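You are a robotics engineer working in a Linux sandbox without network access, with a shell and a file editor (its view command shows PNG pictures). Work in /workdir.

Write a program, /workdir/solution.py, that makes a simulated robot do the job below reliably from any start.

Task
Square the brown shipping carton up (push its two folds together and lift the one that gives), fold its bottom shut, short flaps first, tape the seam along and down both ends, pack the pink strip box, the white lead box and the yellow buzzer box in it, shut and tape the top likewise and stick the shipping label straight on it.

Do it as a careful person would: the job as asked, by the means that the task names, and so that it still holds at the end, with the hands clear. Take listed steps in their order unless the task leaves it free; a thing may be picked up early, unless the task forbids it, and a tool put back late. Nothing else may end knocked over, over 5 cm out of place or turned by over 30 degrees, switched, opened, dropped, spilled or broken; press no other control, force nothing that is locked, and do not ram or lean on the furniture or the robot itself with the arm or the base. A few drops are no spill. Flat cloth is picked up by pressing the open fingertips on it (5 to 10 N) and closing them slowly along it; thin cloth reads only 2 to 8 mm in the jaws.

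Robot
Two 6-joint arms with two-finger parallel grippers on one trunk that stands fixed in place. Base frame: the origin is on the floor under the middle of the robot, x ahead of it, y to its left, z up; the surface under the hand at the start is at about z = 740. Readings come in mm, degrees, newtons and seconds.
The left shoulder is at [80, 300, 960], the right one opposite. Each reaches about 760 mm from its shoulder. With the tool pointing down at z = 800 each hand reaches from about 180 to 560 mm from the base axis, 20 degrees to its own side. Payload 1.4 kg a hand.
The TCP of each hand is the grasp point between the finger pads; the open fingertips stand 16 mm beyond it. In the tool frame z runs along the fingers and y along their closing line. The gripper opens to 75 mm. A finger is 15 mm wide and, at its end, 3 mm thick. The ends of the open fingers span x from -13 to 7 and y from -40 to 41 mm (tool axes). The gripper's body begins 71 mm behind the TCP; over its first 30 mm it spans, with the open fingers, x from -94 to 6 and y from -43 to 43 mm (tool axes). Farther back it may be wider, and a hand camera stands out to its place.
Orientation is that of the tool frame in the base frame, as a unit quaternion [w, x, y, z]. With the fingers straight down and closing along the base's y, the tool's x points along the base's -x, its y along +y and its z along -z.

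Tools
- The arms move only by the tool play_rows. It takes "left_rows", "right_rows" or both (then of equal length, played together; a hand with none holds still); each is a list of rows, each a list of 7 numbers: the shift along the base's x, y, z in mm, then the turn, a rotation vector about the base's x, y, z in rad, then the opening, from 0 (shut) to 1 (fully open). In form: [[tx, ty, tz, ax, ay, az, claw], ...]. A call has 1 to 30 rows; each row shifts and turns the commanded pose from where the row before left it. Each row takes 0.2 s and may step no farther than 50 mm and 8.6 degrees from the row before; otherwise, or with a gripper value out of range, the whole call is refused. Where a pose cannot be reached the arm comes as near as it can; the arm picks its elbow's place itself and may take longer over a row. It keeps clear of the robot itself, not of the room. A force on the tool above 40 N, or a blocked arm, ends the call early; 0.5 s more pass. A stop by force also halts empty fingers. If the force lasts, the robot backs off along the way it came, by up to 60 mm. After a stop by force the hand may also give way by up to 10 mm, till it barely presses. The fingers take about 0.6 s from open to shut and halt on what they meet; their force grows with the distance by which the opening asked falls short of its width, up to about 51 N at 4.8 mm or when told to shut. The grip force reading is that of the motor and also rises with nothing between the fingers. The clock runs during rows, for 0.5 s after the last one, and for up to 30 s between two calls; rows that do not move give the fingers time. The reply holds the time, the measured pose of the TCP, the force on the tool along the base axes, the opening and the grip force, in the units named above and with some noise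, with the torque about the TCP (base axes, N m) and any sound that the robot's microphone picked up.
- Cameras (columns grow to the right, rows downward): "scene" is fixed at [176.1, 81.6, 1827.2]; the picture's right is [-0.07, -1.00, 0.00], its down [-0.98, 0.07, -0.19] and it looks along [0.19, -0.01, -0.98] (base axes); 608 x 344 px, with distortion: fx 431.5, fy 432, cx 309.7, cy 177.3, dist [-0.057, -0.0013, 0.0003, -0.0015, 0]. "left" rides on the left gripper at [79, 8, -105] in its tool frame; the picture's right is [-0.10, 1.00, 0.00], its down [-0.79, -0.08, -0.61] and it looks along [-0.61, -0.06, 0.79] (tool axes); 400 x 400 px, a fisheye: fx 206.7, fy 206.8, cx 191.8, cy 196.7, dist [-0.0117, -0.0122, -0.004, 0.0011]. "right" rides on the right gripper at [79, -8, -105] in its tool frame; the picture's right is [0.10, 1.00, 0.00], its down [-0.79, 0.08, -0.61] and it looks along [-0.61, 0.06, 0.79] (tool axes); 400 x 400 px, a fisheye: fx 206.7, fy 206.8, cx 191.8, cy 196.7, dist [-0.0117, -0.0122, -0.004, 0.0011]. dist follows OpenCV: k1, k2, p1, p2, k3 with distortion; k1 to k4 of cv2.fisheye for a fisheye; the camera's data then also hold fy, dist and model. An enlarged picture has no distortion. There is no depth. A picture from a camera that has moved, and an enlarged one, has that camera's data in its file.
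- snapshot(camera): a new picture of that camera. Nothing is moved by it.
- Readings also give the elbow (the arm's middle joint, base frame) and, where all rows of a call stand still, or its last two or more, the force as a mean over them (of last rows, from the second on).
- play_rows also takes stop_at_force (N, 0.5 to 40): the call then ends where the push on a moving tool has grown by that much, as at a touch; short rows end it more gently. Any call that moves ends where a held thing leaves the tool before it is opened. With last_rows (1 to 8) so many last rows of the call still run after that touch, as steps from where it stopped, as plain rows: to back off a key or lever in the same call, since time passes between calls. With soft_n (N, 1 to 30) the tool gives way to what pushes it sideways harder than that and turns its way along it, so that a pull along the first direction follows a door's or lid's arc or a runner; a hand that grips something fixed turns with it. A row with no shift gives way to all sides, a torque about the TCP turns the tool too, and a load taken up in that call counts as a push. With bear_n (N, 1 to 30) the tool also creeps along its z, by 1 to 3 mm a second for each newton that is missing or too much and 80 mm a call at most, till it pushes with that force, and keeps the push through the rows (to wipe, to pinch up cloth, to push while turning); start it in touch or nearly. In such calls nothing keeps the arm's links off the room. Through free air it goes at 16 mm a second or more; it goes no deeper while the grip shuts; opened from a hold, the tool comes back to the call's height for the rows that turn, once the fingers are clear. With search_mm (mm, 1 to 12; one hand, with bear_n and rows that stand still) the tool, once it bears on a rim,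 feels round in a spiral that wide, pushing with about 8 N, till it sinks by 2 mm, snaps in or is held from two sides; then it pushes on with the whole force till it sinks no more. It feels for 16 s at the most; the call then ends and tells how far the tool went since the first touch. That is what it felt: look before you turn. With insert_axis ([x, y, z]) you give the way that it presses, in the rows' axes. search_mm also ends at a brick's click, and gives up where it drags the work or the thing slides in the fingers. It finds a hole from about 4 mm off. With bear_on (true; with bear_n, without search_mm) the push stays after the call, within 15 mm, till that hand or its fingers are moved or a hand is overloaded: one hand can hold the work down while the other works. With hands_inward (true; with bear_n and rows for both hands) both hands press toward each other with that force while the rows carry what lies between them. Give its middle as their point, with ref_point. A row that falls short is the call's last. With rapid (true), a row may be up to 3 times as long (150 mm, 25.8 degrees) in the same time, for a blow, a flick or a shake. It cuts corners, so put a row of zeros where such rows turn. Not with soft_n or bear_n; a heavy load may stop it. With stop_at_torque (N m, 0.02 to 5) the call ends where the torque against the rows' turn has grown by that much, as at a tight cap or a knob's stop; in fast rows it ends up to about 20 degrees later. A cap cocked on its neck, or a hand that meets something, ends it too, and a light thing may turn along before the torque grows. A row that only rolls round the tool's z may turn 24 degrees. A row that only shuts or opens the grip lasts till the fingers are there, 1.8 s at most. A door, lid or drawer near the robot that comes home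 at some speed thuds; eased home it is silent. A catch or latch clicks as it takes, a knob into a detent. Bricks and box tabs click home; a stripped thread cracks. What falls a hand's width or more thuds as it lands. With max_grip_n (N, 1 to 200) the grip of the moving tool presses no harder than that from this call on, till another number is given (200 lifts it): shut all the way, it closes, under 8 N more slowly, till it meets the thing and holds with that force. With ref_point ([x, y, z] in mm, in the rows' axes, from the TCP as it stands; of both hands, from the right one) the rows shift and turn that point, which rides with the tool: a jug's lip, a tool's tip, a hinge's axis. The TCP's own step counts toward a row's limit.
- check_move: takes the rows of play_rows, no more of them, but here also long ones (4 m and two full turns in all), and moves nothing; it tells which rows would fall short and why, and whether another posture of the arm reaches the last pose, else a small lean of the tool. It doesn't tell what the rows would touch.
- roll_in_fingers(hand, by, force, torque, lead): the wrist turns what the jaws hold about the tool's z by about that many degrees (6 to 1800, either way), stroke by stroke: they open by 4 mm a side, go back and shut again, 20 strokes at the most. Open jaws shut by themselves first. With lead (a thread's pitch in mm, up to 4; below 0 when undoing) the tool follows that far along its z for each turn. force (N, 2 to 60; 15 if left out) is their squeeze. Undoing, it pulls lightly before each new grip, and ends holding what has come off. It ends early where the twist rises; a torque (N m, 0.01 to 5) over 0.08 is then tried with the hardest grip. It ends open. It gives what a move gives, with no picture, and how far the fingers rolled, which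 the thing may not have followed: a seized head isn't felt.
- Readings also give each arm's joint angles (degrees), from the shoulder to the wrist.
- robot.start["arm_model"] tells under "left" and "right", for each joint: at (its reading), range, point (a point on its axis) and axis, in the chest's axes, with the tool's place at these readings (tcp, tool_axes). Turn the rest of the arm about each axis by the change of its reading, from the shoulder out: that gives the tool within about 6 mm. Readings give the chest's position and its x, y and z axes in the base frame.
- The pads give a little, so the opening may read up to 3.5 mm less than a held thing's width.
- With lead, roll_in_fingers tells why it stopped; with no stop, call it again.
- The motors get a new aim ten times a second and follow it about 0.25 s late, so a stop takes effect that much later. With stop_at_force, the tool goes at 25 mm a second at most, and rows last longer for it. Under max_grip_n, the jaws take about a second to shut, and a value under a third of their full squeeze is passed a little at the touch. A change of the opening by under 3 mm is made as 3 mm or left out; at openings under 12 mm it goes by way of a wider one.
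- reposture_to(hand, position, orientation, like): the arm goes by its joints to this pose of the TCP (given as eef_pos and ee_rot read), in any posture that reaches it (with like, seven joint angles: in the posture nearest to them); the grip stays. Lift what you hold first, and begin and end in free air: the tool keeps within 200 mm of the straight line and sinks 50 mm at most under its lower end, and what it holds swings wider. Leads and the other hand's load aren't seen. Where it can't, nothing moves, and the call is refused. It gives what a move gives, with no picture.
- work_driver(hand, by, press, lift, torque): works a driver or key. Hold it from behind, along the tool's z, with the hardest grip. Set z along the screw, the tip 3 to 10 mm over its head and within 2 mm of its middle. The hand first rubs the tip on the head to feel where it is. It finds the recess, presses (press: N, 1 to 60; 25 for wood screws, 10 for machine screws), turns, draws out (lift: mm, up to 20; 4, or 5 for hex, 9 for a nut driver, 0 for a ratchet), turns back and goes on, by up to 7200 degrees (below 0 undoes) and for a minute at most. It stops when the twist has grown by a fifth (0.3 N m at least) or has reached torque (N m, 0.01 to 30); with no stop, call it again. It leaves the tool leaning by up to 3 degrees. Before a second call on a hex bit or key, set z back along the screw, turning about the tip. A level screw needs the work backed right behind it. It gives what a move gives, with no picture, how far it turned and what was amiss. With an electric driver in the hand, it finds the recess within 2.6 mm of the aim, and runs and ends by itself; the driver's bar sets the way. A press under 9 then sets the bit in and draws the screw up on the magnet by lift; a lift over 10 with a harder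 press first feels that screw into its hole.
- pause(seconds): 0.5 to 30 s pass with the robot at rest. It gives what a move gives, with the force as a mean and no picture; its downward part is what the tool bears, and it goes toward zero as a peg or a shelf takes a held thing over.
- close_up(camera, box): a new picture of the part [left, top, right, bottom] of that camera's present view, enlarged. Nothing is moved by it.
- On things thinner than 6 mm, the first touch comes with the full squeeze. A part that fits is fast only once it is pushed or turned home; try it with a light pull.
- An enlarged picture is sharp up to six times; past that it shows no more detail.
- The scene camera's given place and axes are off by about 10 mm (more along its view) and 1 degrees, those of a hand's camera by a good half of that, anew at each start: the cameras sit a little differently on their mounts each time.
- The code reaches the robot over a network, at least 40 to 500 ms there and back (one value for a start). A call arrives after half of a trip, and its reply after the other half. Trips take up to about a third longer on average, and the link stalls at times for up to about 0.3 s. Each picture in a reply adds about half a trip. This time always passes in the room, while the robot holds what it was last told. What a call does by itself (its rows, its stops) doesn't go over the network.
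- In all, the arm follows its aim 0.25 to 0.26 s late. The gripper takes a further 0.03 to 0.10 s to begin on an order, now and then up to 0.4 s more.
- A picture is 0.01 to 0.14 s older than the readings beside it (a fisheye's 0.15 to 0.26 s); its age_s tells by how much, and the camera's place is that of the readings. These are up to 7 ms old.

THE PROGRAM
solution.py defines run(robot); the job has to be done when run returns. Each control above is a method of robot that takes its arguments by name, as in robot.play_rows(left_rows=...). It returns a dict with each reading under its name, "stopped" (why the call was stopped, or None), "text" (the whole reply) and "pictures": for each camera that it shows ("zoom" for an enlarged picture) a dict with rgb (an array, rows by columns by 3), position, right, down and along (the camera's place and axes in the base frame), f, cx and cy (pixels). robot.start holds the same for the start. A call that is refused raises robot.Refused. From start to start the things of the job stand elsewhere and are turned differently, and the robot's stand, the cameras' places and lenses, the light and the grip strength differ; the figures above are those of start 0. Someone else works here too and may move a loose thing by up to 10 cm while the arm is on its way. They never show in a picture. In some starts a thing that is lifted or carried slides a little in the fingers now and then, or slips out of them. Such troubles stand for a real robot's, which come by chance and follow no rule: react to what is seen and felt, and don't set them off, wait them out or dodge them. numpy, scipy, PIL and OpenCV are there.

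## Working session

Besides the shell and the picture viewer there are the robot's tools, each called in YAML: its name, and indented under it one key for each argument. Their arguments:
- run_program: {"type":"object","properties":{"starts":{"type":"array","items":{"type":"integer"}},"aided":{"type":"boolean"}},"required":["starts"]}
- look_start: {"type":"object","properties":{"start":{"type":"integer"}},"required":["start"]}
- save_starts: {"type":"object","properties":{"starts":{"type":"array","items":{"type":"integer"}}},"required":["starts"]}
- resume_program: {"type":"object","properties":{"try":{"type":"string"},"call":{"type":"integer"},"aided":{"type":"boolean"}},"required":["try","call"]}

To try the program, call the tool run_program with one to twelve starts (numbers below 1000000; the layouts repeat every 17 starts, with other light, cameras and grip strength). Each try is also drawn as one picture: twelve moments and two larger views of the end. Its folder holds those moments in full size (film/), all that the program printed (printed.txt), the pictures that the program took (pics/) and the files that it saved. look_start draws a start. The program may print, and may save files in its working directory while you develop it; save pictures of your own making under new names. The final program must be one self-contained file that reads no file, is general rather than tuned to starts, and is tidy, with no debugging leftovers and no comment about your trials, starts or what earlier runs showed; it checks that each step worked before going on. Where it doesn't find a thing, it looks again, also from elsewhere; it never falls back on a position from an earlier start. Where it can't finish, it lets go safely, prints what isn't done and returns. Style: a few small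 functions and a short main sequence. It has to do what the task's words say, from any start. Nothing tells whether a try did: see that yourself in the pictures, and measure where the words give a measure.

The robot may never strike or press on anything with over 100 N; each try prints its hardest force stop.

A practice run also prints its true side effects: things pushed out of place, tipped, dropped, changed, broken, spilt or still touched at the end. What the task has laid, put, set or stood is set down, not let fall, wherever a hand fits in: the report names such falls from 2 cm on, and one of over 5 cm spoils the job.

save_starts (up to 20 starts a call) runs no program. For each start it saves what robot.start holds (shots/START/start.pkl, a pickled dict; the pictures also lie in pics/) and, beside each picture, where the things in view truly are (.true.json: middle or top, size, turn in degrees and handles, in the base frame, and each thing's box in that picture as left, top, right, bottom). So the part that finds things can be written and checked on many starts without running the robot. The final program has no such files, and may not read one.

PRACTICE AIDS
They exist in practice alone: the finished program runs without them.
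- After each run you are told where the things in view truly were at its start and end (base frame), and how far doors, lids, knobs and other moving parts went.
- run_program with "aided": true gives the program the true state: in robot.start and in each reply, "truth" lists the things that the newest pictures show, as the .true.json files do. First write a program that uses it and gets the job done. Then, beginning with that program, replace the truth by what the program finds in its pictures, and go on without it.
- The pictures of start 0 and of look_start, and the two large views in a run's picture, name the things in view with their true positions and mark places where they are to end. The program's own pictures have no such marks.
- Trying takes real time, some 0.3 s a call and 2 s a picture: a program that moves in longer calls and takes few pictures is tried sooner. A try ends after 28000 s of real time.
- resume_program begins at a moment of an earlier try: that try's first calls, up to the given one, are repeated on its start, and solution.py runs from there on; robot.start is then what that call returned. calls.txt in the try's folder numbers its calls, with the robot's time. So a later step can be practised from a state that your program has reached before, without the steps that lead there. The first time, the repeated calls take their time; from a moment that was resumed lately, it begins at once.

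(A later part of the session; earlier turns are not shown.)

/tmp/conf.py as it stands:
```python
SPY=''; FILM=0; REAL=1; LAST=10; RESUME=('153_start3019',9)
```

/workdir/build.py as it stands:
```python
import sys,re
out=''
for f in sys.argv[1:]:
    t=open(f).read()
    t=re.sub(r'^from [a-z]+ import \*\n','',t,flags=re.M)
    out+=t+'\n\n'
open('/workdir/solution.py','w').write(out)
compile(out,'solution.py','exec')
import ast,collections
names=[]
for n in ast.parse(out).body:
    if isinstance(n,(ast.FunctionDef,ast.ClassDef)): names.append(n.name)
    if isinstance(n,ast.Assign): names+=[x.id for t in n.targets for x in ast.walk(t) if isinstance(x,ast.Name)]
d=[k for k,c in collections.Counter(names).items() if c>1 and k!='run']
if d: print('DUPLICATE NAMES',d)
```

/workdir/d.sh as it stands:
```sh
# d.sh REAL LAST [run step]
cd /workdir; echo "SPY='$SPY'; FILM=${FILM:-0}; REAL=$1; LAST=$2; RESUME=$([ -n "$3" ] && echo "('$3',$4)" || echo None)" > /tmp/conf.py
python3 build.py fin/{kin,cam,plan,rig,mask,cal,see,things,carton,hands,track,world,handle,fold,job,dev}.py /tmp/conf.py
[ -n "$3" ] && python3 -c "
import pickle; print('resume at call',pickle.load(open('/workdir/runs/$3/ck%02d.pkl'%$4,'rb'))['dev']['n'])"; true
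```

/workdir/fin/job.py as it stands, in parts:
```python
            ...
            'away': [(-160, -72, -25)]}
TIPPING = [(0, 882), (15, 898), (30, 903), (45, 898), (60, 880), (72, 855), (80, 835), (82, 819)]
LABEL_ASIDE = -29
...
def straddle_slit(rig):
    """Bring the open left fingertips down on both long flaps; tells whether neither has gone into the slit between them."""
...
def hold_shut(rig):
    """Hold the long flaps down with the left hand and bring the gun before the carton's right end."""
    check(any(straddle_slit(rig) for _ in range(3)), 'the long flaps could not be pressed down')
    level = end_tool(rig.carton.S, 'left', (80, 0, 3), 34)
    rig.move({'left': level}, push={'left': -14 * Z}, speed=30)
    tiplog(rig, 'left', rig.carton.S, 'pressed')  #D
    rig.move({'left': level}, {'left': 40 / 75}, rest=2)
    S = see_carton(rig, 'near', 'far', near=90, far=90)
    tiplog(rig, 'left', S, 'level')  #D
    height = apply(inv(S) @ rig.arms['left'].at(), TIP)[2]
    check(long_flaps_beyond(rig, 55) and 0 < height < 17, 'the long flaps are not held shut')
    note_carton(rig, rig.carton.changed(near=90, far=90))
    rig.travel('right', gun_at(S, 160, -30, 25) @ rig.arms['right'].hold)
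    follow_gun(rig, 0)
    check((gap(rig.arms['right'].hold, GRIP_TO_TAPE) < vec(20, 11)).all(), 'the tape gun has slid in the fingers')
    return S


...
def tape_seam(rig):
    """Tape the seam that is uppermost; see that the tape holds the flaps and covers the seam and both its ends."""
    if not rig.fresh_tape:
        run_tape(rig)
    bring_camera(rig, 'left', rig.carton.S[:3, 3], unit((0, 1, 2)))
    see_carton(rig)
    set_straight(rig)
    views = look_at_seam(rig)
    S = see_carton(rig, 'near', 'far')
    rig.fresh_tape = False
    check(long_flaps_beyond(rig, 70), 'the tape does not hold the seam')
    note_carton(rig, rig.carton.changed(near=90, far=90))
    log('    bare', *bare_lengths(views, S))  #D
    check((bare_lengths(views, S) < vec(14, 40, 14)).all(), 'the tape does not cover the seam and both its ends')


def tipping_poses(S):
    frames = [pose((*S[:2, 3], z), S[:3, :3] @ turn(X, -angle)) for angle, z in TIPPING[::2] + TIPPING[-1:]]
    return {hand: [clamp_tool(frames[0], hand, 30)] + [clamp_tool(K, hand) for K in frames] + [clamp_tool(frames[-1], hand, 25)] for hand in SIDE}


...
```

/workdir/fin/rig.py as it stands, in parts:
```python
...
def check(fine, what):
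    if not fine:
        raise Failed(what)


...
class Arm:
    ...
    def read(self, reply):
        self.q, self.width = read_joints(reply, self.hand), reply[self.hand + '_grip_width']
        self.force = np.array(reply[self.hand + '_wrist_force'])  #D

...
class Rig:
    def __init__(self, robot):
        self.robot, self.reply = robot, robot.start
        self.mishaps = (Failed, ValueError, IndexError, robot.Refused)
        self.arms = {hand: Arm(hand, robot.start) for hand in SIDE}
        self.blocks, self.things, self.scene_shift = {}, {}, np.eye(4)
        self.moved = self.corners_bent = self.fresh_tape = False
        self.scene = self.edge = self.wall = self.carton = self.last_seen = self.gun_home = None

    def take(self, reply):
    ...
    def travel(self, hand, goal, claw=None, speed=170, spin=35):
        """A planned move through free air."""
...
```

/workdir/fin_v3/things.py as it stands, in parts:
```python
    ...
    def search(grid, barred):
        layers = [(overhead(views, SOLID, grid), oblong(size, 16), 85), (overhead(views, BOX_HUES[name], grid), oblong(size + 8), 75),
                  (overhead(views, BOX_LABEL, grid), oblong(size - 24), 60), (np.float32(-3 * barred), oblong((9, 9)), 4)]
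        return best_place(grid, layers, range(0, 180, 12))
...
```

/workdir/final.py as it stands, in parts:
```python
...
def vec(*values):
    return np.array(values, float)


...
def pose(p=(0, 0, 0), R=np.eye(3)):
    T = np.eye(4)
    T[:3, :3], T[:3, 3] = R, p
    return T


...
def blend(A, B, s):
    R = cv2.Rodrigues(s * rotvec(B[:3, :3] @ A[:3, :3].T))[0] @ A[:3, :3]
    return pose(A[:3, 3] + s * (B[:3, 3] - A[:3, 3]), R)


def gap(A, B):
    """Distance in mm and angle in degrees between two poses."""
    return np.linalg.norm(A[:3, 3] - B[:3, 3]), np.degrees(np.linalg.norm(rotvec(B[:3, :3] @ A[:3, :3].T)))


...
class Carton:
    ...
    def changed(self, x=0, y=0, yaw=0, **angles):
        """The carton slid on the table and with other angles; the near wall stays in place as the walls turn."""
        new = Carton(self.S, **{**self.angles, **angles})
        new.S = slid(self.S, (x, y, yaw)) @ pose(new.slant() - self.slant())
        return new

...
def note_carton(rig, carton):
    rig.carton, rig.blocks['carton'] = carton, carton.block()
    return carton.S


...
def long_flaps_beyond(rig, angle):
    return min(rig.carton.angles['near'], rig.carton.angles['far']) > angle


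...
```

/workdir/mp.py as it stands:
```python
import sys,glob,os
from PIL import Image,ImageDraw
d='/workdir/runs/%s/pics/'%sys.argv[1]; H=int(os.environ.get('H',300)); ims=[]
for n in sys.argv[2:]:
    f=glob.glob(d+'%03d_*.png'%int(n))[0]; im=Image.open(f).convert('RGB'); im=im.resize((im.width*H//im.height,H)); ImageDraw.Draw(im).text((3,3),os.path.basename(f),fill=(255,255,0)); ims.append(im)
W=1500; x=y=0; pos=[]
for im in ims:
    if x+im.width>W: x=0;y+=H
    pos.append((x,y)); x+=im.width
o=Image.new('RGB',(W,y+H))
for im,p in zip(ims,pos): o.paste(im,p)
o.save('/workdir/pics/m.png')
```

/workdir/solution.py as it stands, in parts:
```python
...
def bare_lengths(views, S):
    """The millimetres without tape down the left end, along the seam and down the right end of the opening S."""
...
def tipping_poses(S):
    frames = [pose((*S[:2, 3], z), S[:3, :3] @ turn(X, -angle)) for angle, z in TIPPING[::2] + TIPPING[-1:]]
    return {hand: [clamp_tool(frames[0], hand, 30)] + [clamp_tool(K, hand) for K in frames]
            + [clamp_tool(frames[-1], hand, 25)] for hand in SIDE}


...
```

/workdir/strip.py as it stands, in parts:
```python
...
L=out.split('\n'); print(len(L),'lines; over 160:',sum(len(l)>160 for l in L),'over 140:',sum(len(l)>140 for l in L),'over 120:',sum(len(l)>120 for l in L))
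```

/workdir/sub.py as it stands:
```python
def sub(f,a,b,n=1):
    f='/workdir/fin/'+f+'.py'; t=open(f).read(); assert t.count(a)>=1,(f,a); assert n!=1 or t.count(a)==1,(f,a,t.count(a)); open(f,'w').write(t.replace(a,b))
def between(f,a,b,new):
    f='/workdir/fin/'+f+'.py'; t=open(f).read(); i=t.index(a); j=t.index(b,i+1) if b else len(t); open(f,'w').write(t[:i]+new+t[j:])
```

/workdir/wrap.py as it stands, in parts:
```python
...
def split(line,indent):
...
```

View /workdir/pics/m.png

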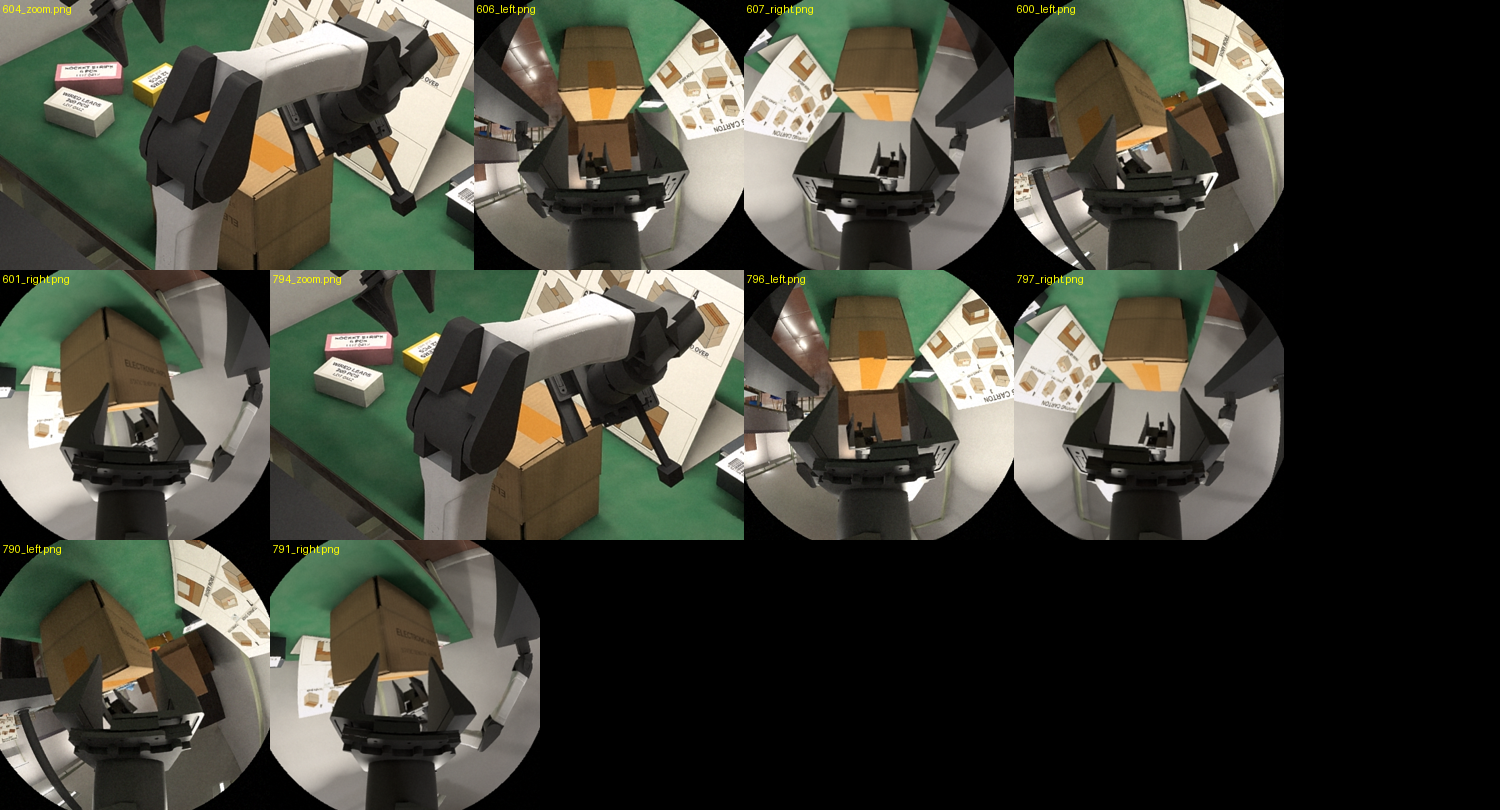

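```bash
cd /workdir && grep -h "sits\|ready\|up roller\|over roller\|first half" runs/151_start3019/log.txt | cut -c1-120; echo; grep -h "up roller" runs/153_start*/log.txt runs/155*/log.txt | sed 's/up roller//; s/w 21.*//; s/  */ /g' | tr '\n' ';'; echo; grep -n "run_gun\|settle<lay_tape\|move<lay_tape" runs/151_start3019/trace.txt | head -8 | cut -d: -f2- | cut -c1-190;  echo; grep -n "run_gun\|settle<lay_tape\|move<lay_tape" runs/153_start4000/trace.txt | head -7 | cut -d: -f2- | cut -c1-190; ls runs/151_start3019/looks | grep gun_held | head -3; ls runs/156_start4124; H=300 python3 mp.py 156_start4124 493 495 501 503 505 508
```

```text
    gun sits [ -3.4  -0.  -11.7] 2.5
     ready roller [158.8  14.8 -23.9] F [-5.6 -2.2 -5. ] w 21.8 grip off [-0.2 -6.9  4.4]
     up roller [124.8  -2.2 -19. ] F [ 4.6 -0.5 -7.5] w 21.8 
     over roller [93.7 -0.8 18.9] F [ 4.8  2.4 -1. ] w 21.8 
     first half roller [ 9.7  0.4 14.3] F [4.  1.6 4.7] w 21.8 grip off [ 0.7 -5.9  4.8]
    gun sits [ -2.6  -0.  -11.8] 2.5
     ready roller [158.4  12.3 -24.2] F [-5.5 -1.1 -4.8] w 21.8 grip off [-2.3 -7.   3.8]
     up roller [125.7  -2.3 -19. ] F [ 4.5  0.  -6.9] w 21.8 
     over roller [95.1 -1.1 16.5] F [ 6.   1.4 -1.8] w 21.8 
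     first half roller [ 9.7 -0.4 13.5] F [3.9 1.4 4.6] w 21.8 grip off [-2.2 -5.5  4.6]

 [125.9 -1.6 -20.2] F [ 5.2 0.1 -7.5] ; [126.2 1.3 -20.9] F [ 5.1 1.1 -7.3] ; [124.4 -3.1 -17.8] F [ 4.4 -1.1 -7.5] ; [126.2 -0.2 -16.2] F [ 5.3 0.9 -7.2] ; [125.9 1.1 -23. ] F [ 5.3 0.8 -5.7] ; [125.9 1.6 -17.3] F [ 4.9 -0. -7.3] ; [126.1 1.1 -21.5] F [ 5. 0.1 -8.4] ; [126. 0.7 -19.3] F [ 4.6 0.9 -7.2] ; [126.1 -0.1 -21.5] F [ 5. 0. -7.2] ; [126. -0.3 -18.7] F [ 5.2 0.9 -8.1] ; [126.2 -1.3 -18.3] F [ 3.9 1.5 -7. ] ; [126.2 0.7 -20. ] F [ 3.5 0.7 -7.3] ; [126. -2.5 -19.1] F [ 4.9 0. -7.3] ; [126. -0.9 -17.9] F [ 5.6 -0.7 -7.5] ; [125.8 -2.2 -18.7] F [ 5.3 -0.6 -7.3] w 22.0 ; [126. -0.8 -19.8] F [ 4.9 0.8 -8.6] w 22.0 ; [126.1 -1.4 -19.4] F [ 4.3 0.6 -7.4] ; [125.9 1.5 -20.6] F [ 5.2 1.6 -6.8] ; [126.1 -0.1 -16.1] F [ 4.6 1. -8. ] ;
422 t552.5 2 move<lay_tape<tape_seam | r q [-13.   28.   89.1  10.4  61.6  -5.8] trail [ 0.4 -3.9  0.2 -3.4  0.7  1. ] F [ 6.2 -3.6 -5.   3.   3.   7. ] w 21.8 g 60 
423 t553.3 1 settle<lay_tape<tape_seam | r q [-13.   25.7  89.5   9.8  60.8  -6.4] trail [ 0.4 -3.3  0.3 -2.8  0.5  0.6] F [ 5.3 -1.  -3.1  3.   1.   4. ] w 21.8 g 60 
424 t554.2 1 settle<lay_tape<tape_seam | r q [-13.   25.8  90.5   9.5  60.2  -6.3] trail [ 0.4 -0.5 -0.7 -1.3  0.9  0.5] F [-0.2 -1.4 -1.9  4.  -3.   6. ] w 21.8 g 60 
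425 t555.7 3 move<firm<run_gun | r q [-12.   23.6  94.5   6.9  60.7  -4.7] trail [ 1.8 -2.3 -0.   4.9  6.7  6.7] F [  8.1  -7.5  -3.7 -62.  -50.   14. ] w 21.8 g 60 
427 t557.5 4 move<firm<run_gun | r q [-12.   23.5  90.2  12.7  60.6  -4.7] trail [ 1.5 -2.9 -1.5  5.1  6.7  6.1] F [  4.   -4.   -6.7 -49.  -63.   -1. ] w 21.8 g 60 
429 t559.3 4 move<firm<run_gun | r q [-11.8  22.   88.1  15.9  60.5  -4.6] trail [ 1.6 -2.8 -1.9  4.8  6.   6.3] F [  3.   -3.5  -7.5 -52.  -60.    6. ] w 21.8 g 60 
431 t560.9 2 move<firm<run_gun | r q [-12.3  22.1  83.5  18.2  60.2  -6. ] trail [-0.4 -0.3 -2.4 -1.7  1.7  0.3] F [-3.8  2.  -5.4 -4.  -8.  -4. ] w 21.8 g 60 
433 t562.7 4 move<firm<run_gun | r q [-12.   22.   78.5  23.3  59.1  -6.2] trail [ 0.2 -2.5 -2.6 -0.6  0.7 -0.1] F [-1.4  0.3 -7.2  4.  -5.   4. ] w 21.8 g 60 

460 t610.2 2 move<lay_tape<tape_seam | r q [-9.4 25.7 93.2 -0.7 60.1  2.9] trail [-0.  -3.3 -0.4 -4.4  0.8  1.3] F [ 6.3 -2.  -4.8  2.   0.   1. ] w 21.8 g 58 
461 t611.1 1 settle<lay_tape<tape_seam | r q [-9.6 25.2 93.2 -1.8 59.7  2.7] trail [-0.3 -3.3 -0.4 -4.   0.9  0.5] F [ 4.8 -1.4 -3.6  3.   5.   6. ] w 21.8 g 58 
462 t612.1 1 settle<lay_tape<tape_seam | r q [-9.6 24.9 93.2 -1.8 59.6  2.7] trail [-0.3 -3.  -0.4 -2.1  1.   0.5] F [ 5.7 -1.8 -4.7  2.  -5.   4. ] w 21.8 g 58 
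463 t613.4 3 move<firm<run_gun | r q [-8.7 23.1 96.8 -3.6 59.5  4.3] trail [ 1.9 -2.9  0.9  2.6  6.6  6.6] F [  9.4  -5.8  -3.9 -59.  -51.   11. ] w 21.8 g 58 
465 t615.3 4 move<firm<run_gun | r q [-8.7 22.5 93.7  0.4 59.4  4.2] trail [ 1.5 -3.1 -0.9  4.   6.8  6. ] F [  4.   -3.7  -6.6 -55.  -71.    2. ] w 21.8 g 58 
467 t617.2 4 move<firm<run_gun | r q [-8.7 21.9 90.4  4.7 59.4  3.8] trail [ 1.2 -3.2 -1.1  3.7  7.   5.7] F [  3.6  -3.5  -7.2 -54.  -63.   -1. ] w 21.8 g 58 
469 t618.7 2 move<firm<run_gun | r q [-9.1 22.  87.1  7.1 59.5  3. ] trail [-0.3 -1.3 -2.2 -1.9  2.1 -0.3] F [-3.4  0.9 -5.7 -1.  -3.  -4. ] w 21.8 g 57 
038_gun_held.pkl
039_gun_held.pkl
040_gun_held.pkl
calls.txt
film
film.png
pics
printed.txt
solution.py
```

View /workdir/pics/m.png

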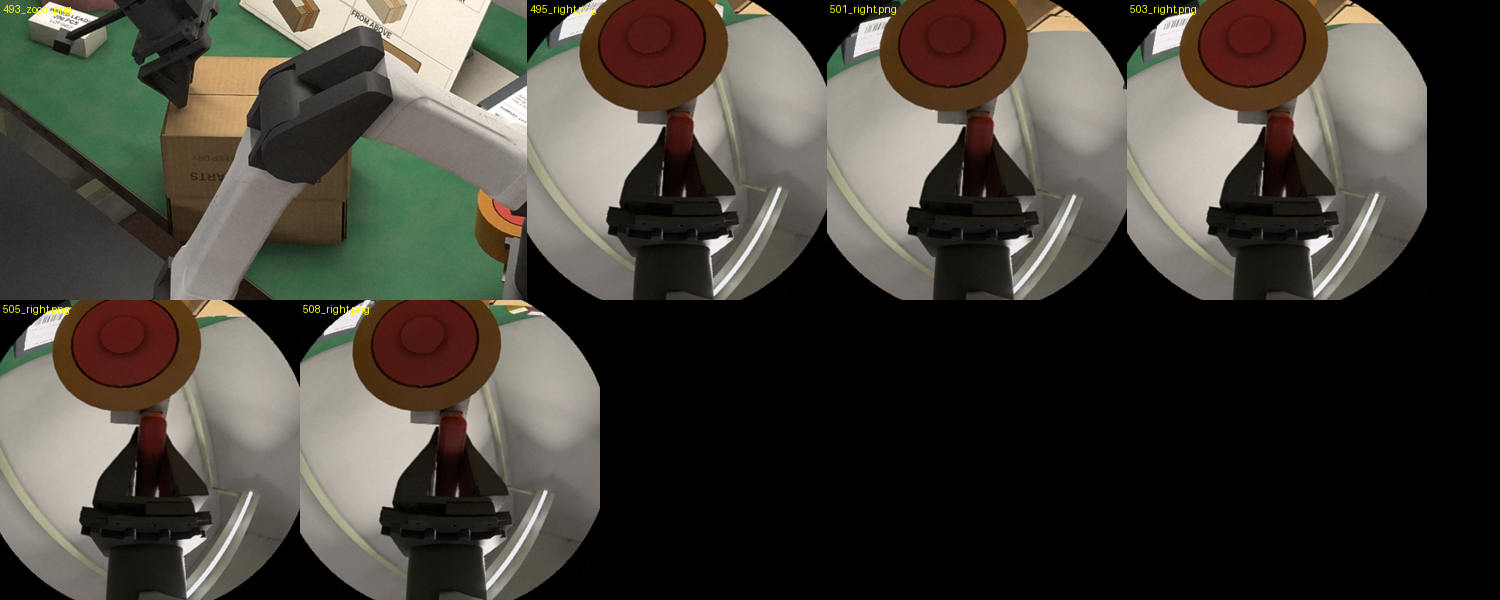

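```bash
cd /workdir && grep -n "ROLLER *=\|GRIP_TO_TAPE *=\|GUN_PARTS *=\|^def gun_bulk\|^def gun_hold\|^def gun_grip" -A3 fin/*.py | cut -c1-230 | grep -v "^--" | head -40; python3 - <<'E'
import pickle,glob,cv2,numpy as np
f=sorted(glob.glob('runs/156_start4124/pics/*_right.png'),key=lambda f:int(f.split('/')[-1].split('_')[0]))
print([x.split('/')[-1][:3] for x in f if 440<int(x.split('/')[-1].split('_')[0])<480])
E
H=400 python3 mp.py 156_start4124 459 465 574
```

```text
fin/handle.py:166:def gun_bulk(G):
fin/handle.py-167-    return np.c_[apply(G, GUN_BALLS[:, :3]), GUN_BALLS[:, 3]]
fin/handle.py-168-
fin/handle.py-169-
fin/handle.py:217:def gun_hold(rig):
fin/handle.py-218-    """The grip with which the gun now sits in the fingers, as the hand's own camera sees it."""
fin/handle.py-219-    arm, view = rig.arms['right'], rig.look('right', wait=False)
fin/handle.py-220-    view.arms = {'right': view.arms['right']}
fin/hands.py:3:ROLLER = vec(141.5, -50.5, 0)
fin/hands.py-4-SHORT_FOLD = [(150, 40, 52, 26, 15), (105, 40, 52, 26, 15), (85, 40, 50, 26, 15), (70, 38, 44, 28, 15), (60, 22, 24, 32, 8), (56, 8, -3, 38, 3), (60, 0, -27, 42, 0)]
fin/hands.py-5-
fin/hands.py-6-
fin/hands.py:125:GRIP_TO_TAPE = tool((-42, -17, -5), slanted(0, 15), x=X, point=np.zeros(3))
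fin/things.py:13:GUN_PARTS = np.array([[(37 + 36.5 * np.cos(a), 10.5 + 36.5 * np.sin(a), 24) for a in np.arange(32) * np.pi / 16], block(vec(126, 17.5, 26), (-86, -17, 0))])
fin/things.py-14-
fin/things.py-15-
fin/things.py-16-def area(height, near, edge, reach=170, step=4.0):
['459', '465']
```

View /workdir/pics/m.png

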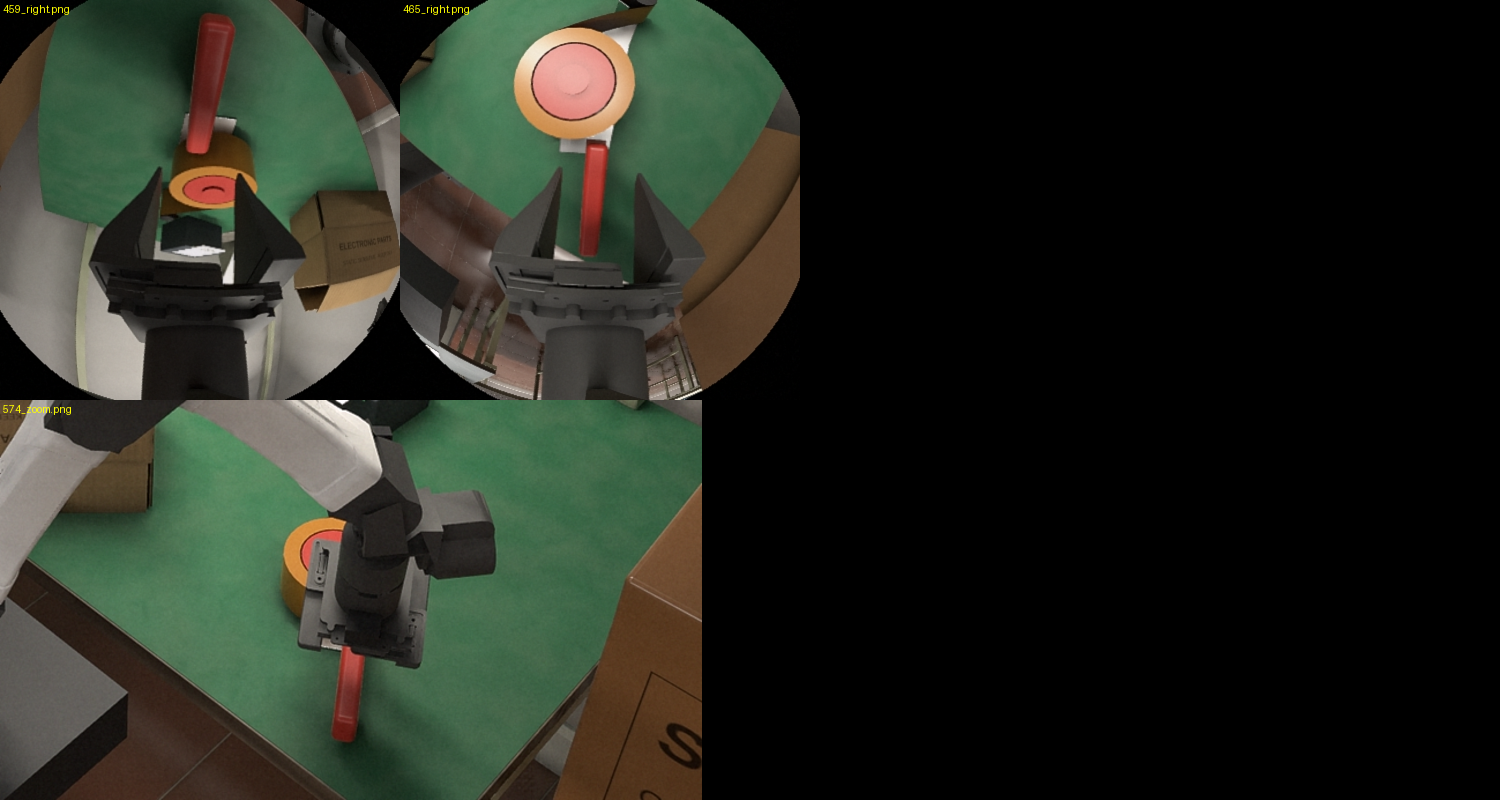

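```bash
cd /workdir && cat > lat.py <<'E'
import re,glob,sys,numpy as np
def nums(s): return np.array([float(x) for x in re.findall(r'-?\d+\.?\d*',s)])
rows=[]
for r in sys.argv[1:]:
  for d in sorted(glob.glob('runs/%s_start*'%r)):
    try: L=open(d+'/log.txt').read().split('\n')
    except: continue
    for i,l in enumerate(L):
        if 'gun sits' not in l: continue
        try:
            sits=nums(re.search(r'\[(.*?)\]',l)[1])
            looks=[m for m in (re.match(r'   #\d+ t\d+ (\w+) \[(.*?)\] yaw (\S+).*fit (\S+) \| off \[(.*?)\] (\S+)',x) for x in L[max(0,i-22):i]) if m][-4:]
            yaw=np.radians(float(looks[-1][3])); Y=np.array([np.cos(yaw),np.sin(yaw)])
            true=nums(looks[-1][2])[:2]-nums(looks[-1][5]); tyaw=float(looks[-1][3])-float(looks[-1][6])
            cy=[(nums(m[2])[:2]-true)@Y for m in looks]; cw=[float(m[3])-tyaw for m in looks]
            g=[nums(x.split('grip off')[1])[2] for x in L[i:i+16] if 'grip off' in x]
            ry={k:nums(re.search(r'\[(.*?)\]',x)[1])[1] for x in L[i:i+16] for k in('up roller','down roller') if k in x}
            rows.append((d[5:],sits[2],*cy,*cw,*g[:3],ry['up roller'],ry['down roller']))
            assert len(rows[-1])==15
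        except Exception as e:
            if rows and len(rows[-1])!=15: rows.pop()
A=np.array([r[1:] for r in rows]); np.set_printoptions(precision=1,suppress=True,linewidth=200)
print(len(A),'sits | cartonY x4 | yaw x4 | gripz x3 | up down'); print('mean',A.mean(0)); print('sd  ',A.std(0))
for r,a in zip(rows,A):
    if int(r[0].split('start')[1])%17==10: print(r[0],a)
print('gripz on sits',np.polyfit(A[:,0],A[:,9:12].mean(1),1).round(2).tolist())
tot=A[:,4]-A[:,9]+A[:,12]; tot2=A[:,4]-A[:,11]+A[:,13]; print('right end',tot.mean().round(1),tot.std().round(1),np.sort(tot)[:5],np.sort(tot)[-3:],'left',tot2.mean().round(1),tot2.std().round(1),np.sort(tot2)[:5],np.sort(tot2)[-3:])
E
python3 lat.py 14? 151 153 155; sed -n 93,101p fin/things.py | cut -c1-200; sed -n '/^def gun_hold/,/^def follow/p' fin/handle.py | cut -c1-200
```

```text
71 sits | cartonY x4 | yaw x4 | gripz x3 | up down
mean [-4.9  1.9  0.4 -0.  -0.  -4.2 -0.2 -0.1  0.1  3.1  2.7  2.2 -0.4 -0. ]
sd   [ 4.6  7.7  2.   2.6  2.1 13.1  0.5  0.5  0.6  1.8  1.9  2.9  1.5  1. ]
151_start3019 [-11.7   0.2  -1.4  -7.4  -8.8   0.1  -1.2  -1.9   0.9   4.4   4.8   6.1  -2.2  -1.1]
153_start3019 [-6.1 -0.3 -4.7 -5.8 -5.5 -0.4 -2.4 -2.3  0.2  6.8  6.7  8.7 -3.1 -1.4]
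153_start3019 [-10.5   1.6   0.7  -2.5  -4.4  -0.4  -0.4  -0.9   0.    4.6   3.8   6.1  -0.2  -1.7]
155_start3019 [-9.4  1.4  0.5 -3.1 -4.3 -0.1  0.2 -0.   0.3  7.   6.7  8.3 -1.4 -0.8]
155_start3019 [-11.2  -3.5   2.5  -3.4  -2.8  -0.7   0.9  -0.7  -1.    4.7   4.1   6.1   1.5  -0.4]
155_start3019 [-6.8  0.9 -2.  -4.1 -3.7  0.  -0.4 -0.4 -0.2  5.1  4.9  6.9 -0.1 -0.9]
gripz on sits [-0.08, 2.28]
right end -3.6 3.8 [-15.4 -15.4 -12.7 -10.   -9.2] [2.7 2.7 3.8] left -2.3 4.1 [-16.  -15.6 -13.4 -12.2 -11.5] [2.9 3.9 6.7]

def held_gun(view, G):
    """The pose of the gun in the hand, by its red parts; a disc that has sunk far shows that the gun has sagged about the fingers."""
    def moved(x):
        return G @ pose(x) @ about(GUN_PARTS[0].mean(0), Y, 1 + 0.55 * np.clip(-x[2] - 4.5, 0, 60))
    score = outline_score([view], {**RED, 'pink': 1}, G[:3, 3], [])
    start = max((slide * X for slide in range(-30, 76, 5)), key=lambda x: score(apply(moved(x), GUN_PARTS)))
    return moved((start + climb(lambda x: score(apply(moved(start + x), GUN_PARTS)), vec(3, 3, 5))) * (1, 0, 1))

def gun_hold(rig):
    """The grip with which the gun now sits in the fingers, as the hand's own camera sees it."""
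    arm, view = rig.arms['right'], rig.look('right', wait=False)
    view.arms = {'right': view.arms['right']}
    view.arms['right'].carry(None)
    return inv(held_gun(view, arm.at() @ inv(GRIP_TO_TAPE))) @ arm.at()


def follow_gun(rig, least=7):
```

```bash
cd /workdir && cat >> lat.py <<'E'
ok=(np.abs(A[:,1]-A[:,4])<12)&(np.abs(A[:,5]-A[:,8])<4)
for w in (0,0.3,0.5,0.7,1):
    y=np.where(ok,w*A[:,1]+(1-w)*A[:,4],A[:,4]); a=np.where(ok,w*A[:,5]+(1-w)*A[:,8],A[:,8])
    r=y+2*a-A[:,9]+A[:,12]; l=y-2*a-A[:,11]+A[:,13]
    print(w,ok.sum(),'y %.1f sd %.1f yaw sd %.2f'%(y.mean(),y.std(),a.std()),'right %.1f %.1f'%(r.mean(),r.std()),np.sort(r)[[0,1,2,-2,-1]],'left %.1f %.1f'%(l.mean(),l.std()),np.sort(l)[[0,1,2,-2,-1]])
E
python3 lat.py 14? 151 153 155 | tail -5
```

```text
0 65 y -0.0 sd 2.1 yaw sd 0.65 right -3.4 3.6 [-15.  -13.6 -12.1   1.7   3.4] left -2.4 4.4 [-17.8 -16.  -14.    4.1   6.9]
0.3 65 y 0.0 sd 1.7 yaw sd 0.57 right -3.5 3.3 [-13.8 -11.4 -10.6   2.2   2.7] left -2.2 3.9 [-14.6 -14.1 -12.    4.2   6.3]
0.5 65 y 0.1 sd 1.6 yaw sd 0.52 right -3.6 3.2 [-13.  -10.1  -9.9   2.3   2.5] left -2.0 3.6 [-12.8 -12.5 -10.7   4.4   5.9]
0.7 65 y 0.2 sd 1.6 yaw sd 0.49 right -3.6 3.2 [-12.2 -10.1  -9.5   1.8   2.8] left -1.8 3.4 [-11.5 -10.4  -9.4   4.5   5.5]
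1 65 y 0.3 sd 1.8 yaw sd 0.46 right -3.7 3.2 [-11.1 -11.  -10.1   1.9   3.3] left -1.5 3.2 [-9.6 -8.6 -7.5  4.6  4.8]
```

```bash
cd /workdir && python3 - <<'E'
from sub import *
sub('job',"""    check(any(straddle_slit(rig) for _ in range(3)), 'the long flaps could not be pressed down')
""","""    unhidden = rig.carton.S
    check(any(straddle_slit(rig) for _ in range(3)), 'the long flaps could not be pressed down')
""")
sub('job',"""    note_carton(rig, rig.carton.changed(near=90, far=90))
    rig.travel('right', gun_at""","""    note_carton(rig, rig.carton.changed(near=90, far=90))
    if (gap(unhidden, S) < vec(15, 4)).all():
        S = blend(unhidden, S, 0.3)
    S = S @ pose(STRIP_SHIFTS[rig.missed_strips % len(STRIP_SHIFTS)] * Y)
    rig.travel('right', gun_at""")
sub('job',"""    \"\"\"Hold the long flaps down with the left hand and bring the gun before the carton's right end.\"\"\"""","""    \"\"\"Hold the long flaps down with the left hand and bring the gun before the carton's right end; gives the line to tape along.\"\"\"""")
sub('job',"TIPPING = [","STRIP_SHIFTS = (3, 9, -4)\nTIPPING = [")
sub('job',"""    rig.fresh_tape = False
    check(long_flaps_beyond(rig, 70), 'the tape does not hold the seam')
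""","""    rig.fresh_tape, rig.missed_strips = False, rig.missed_strips + 1
    check(long_flaps_beyond(rig, 70), 'the tape does not hold the seam')
""")
sub('job',"""'the tape does not cover the seam and both its ends')
""","""'the tape does not cover the seam and both its ends')
    rig.missed_strips -= 1
""")
sub('rig',"""        self.moved = self.corners_bent = self.fresh_tape = False
""","""        self.moved = self.corners_bent = self.fresh_tape = False
        self.missed_strips = 0
""")
E
sed -n '/^def hold_shut/,/^def draw_off/p;/^def tape_seam/,/^def tipping/p' fin/job.py | grep -v "#D" | cut -c1-150; bash d.sh 1 4
```

```text
def hold_shut(rig):
    """Hold the long flaps down with the left hand and bring the gun before the carton's right end; gives the line to tape along."""
    unhidden = rig.carton.S
    check(any(straddle_slit(rig) for _ in range(3)), 'the long flaps could not be pressed down')
    level = end_tool(rig.carton.S, 'left', (80, 0, 3), 34)
    rig.move({'left': level}, push={'left': -14 * Z}, speed=30)
    rig.move({'left': level}, {'left': 40 / 75}, rest=2)
    S = see_carton(rig, 'near', 'far', near=90, far=90)
    height = apply(inv(S) @ rig.arms['left'].at(), TIP)[2]
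    check(long_flaps_beyond(rig, 55) and 0 < height < 17, 'the long flaps are not held shut')
    note_carton(rig, rig.carton.changed(near=90, far=90))
    if (gap(unhidden, S) < vec(15, 4)).all():
        S = blend(unhidden, S, 0.3)
    S = S @ pose(STRIP_SHIFTS[rig.missed_strips % len(STRIP_SHIFTS)] * Y)
    rig.travel('right', gun_at(S, 160, -30, 25) @ rig.arms['right'].hold)
    follow_gun(rig, 0)
    check((gap(rig.arms['right'].hold, GRIP_TO_TAPE) < vec(20, 11)).all(), 'the tape gun has slid in the fingers')
    return S


def draw_off(rig, onward):
def tape_seam(rig):
    """Tape the seam that is uppermost; see that the tape holds the flaps and covers the seam and both its ends."""
    if not rig.fresh_tape:
        run_tape(rig)
    bring_camera(rig, 'left', rig.carton.S[:3, 3], unit((0, 1, 2)))
    see_carton(rig)
    set_straight(rig)
    views = look_at_seam(rig)
    S = see_carton(rig, 'near', 'far')
    rig.fresh_tape, rig.missed_strips = False, rig.missed_strips + 1
    check(long_flaps_beyond(rig, 70), 'the tape does not hold the seam')
    note_carton(rig, rig.carton.changed(near=90, far=90))
    check((bare_lengths(views, S) < vec(14, 40, 14)).all(), 'the tape does not cover the seam and both its ends')
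    rig.missed_strips -= 1


def tipping_poses(S):
```

```bash
cd /workdir && python3 - <<'E'
from sub import *
between('job',"    rig.fresh_tape, rig.missed_strips = False","def tipping_poses(S):","""    log('    bare', *bare_lengths(views, S))  #D
    taped = long_flaps_beyond(rig, 70) and (bare_lengths(views, S) < vec(14, 40, 14)).all()
    rig.fresh_tape, rig.missed_strips = False, rig.missed_strips + (not taped)
    check(taped, 'the tape does not hold the flaps along the seam and down both ends')
    note_carton(rig, rig.carton.changed(near=90, far=90))


""")
E
bash d.sh 1 99; python3 -c "import ast;ast.parse(open('solution.py').read())"
```

```text
(no output)
```

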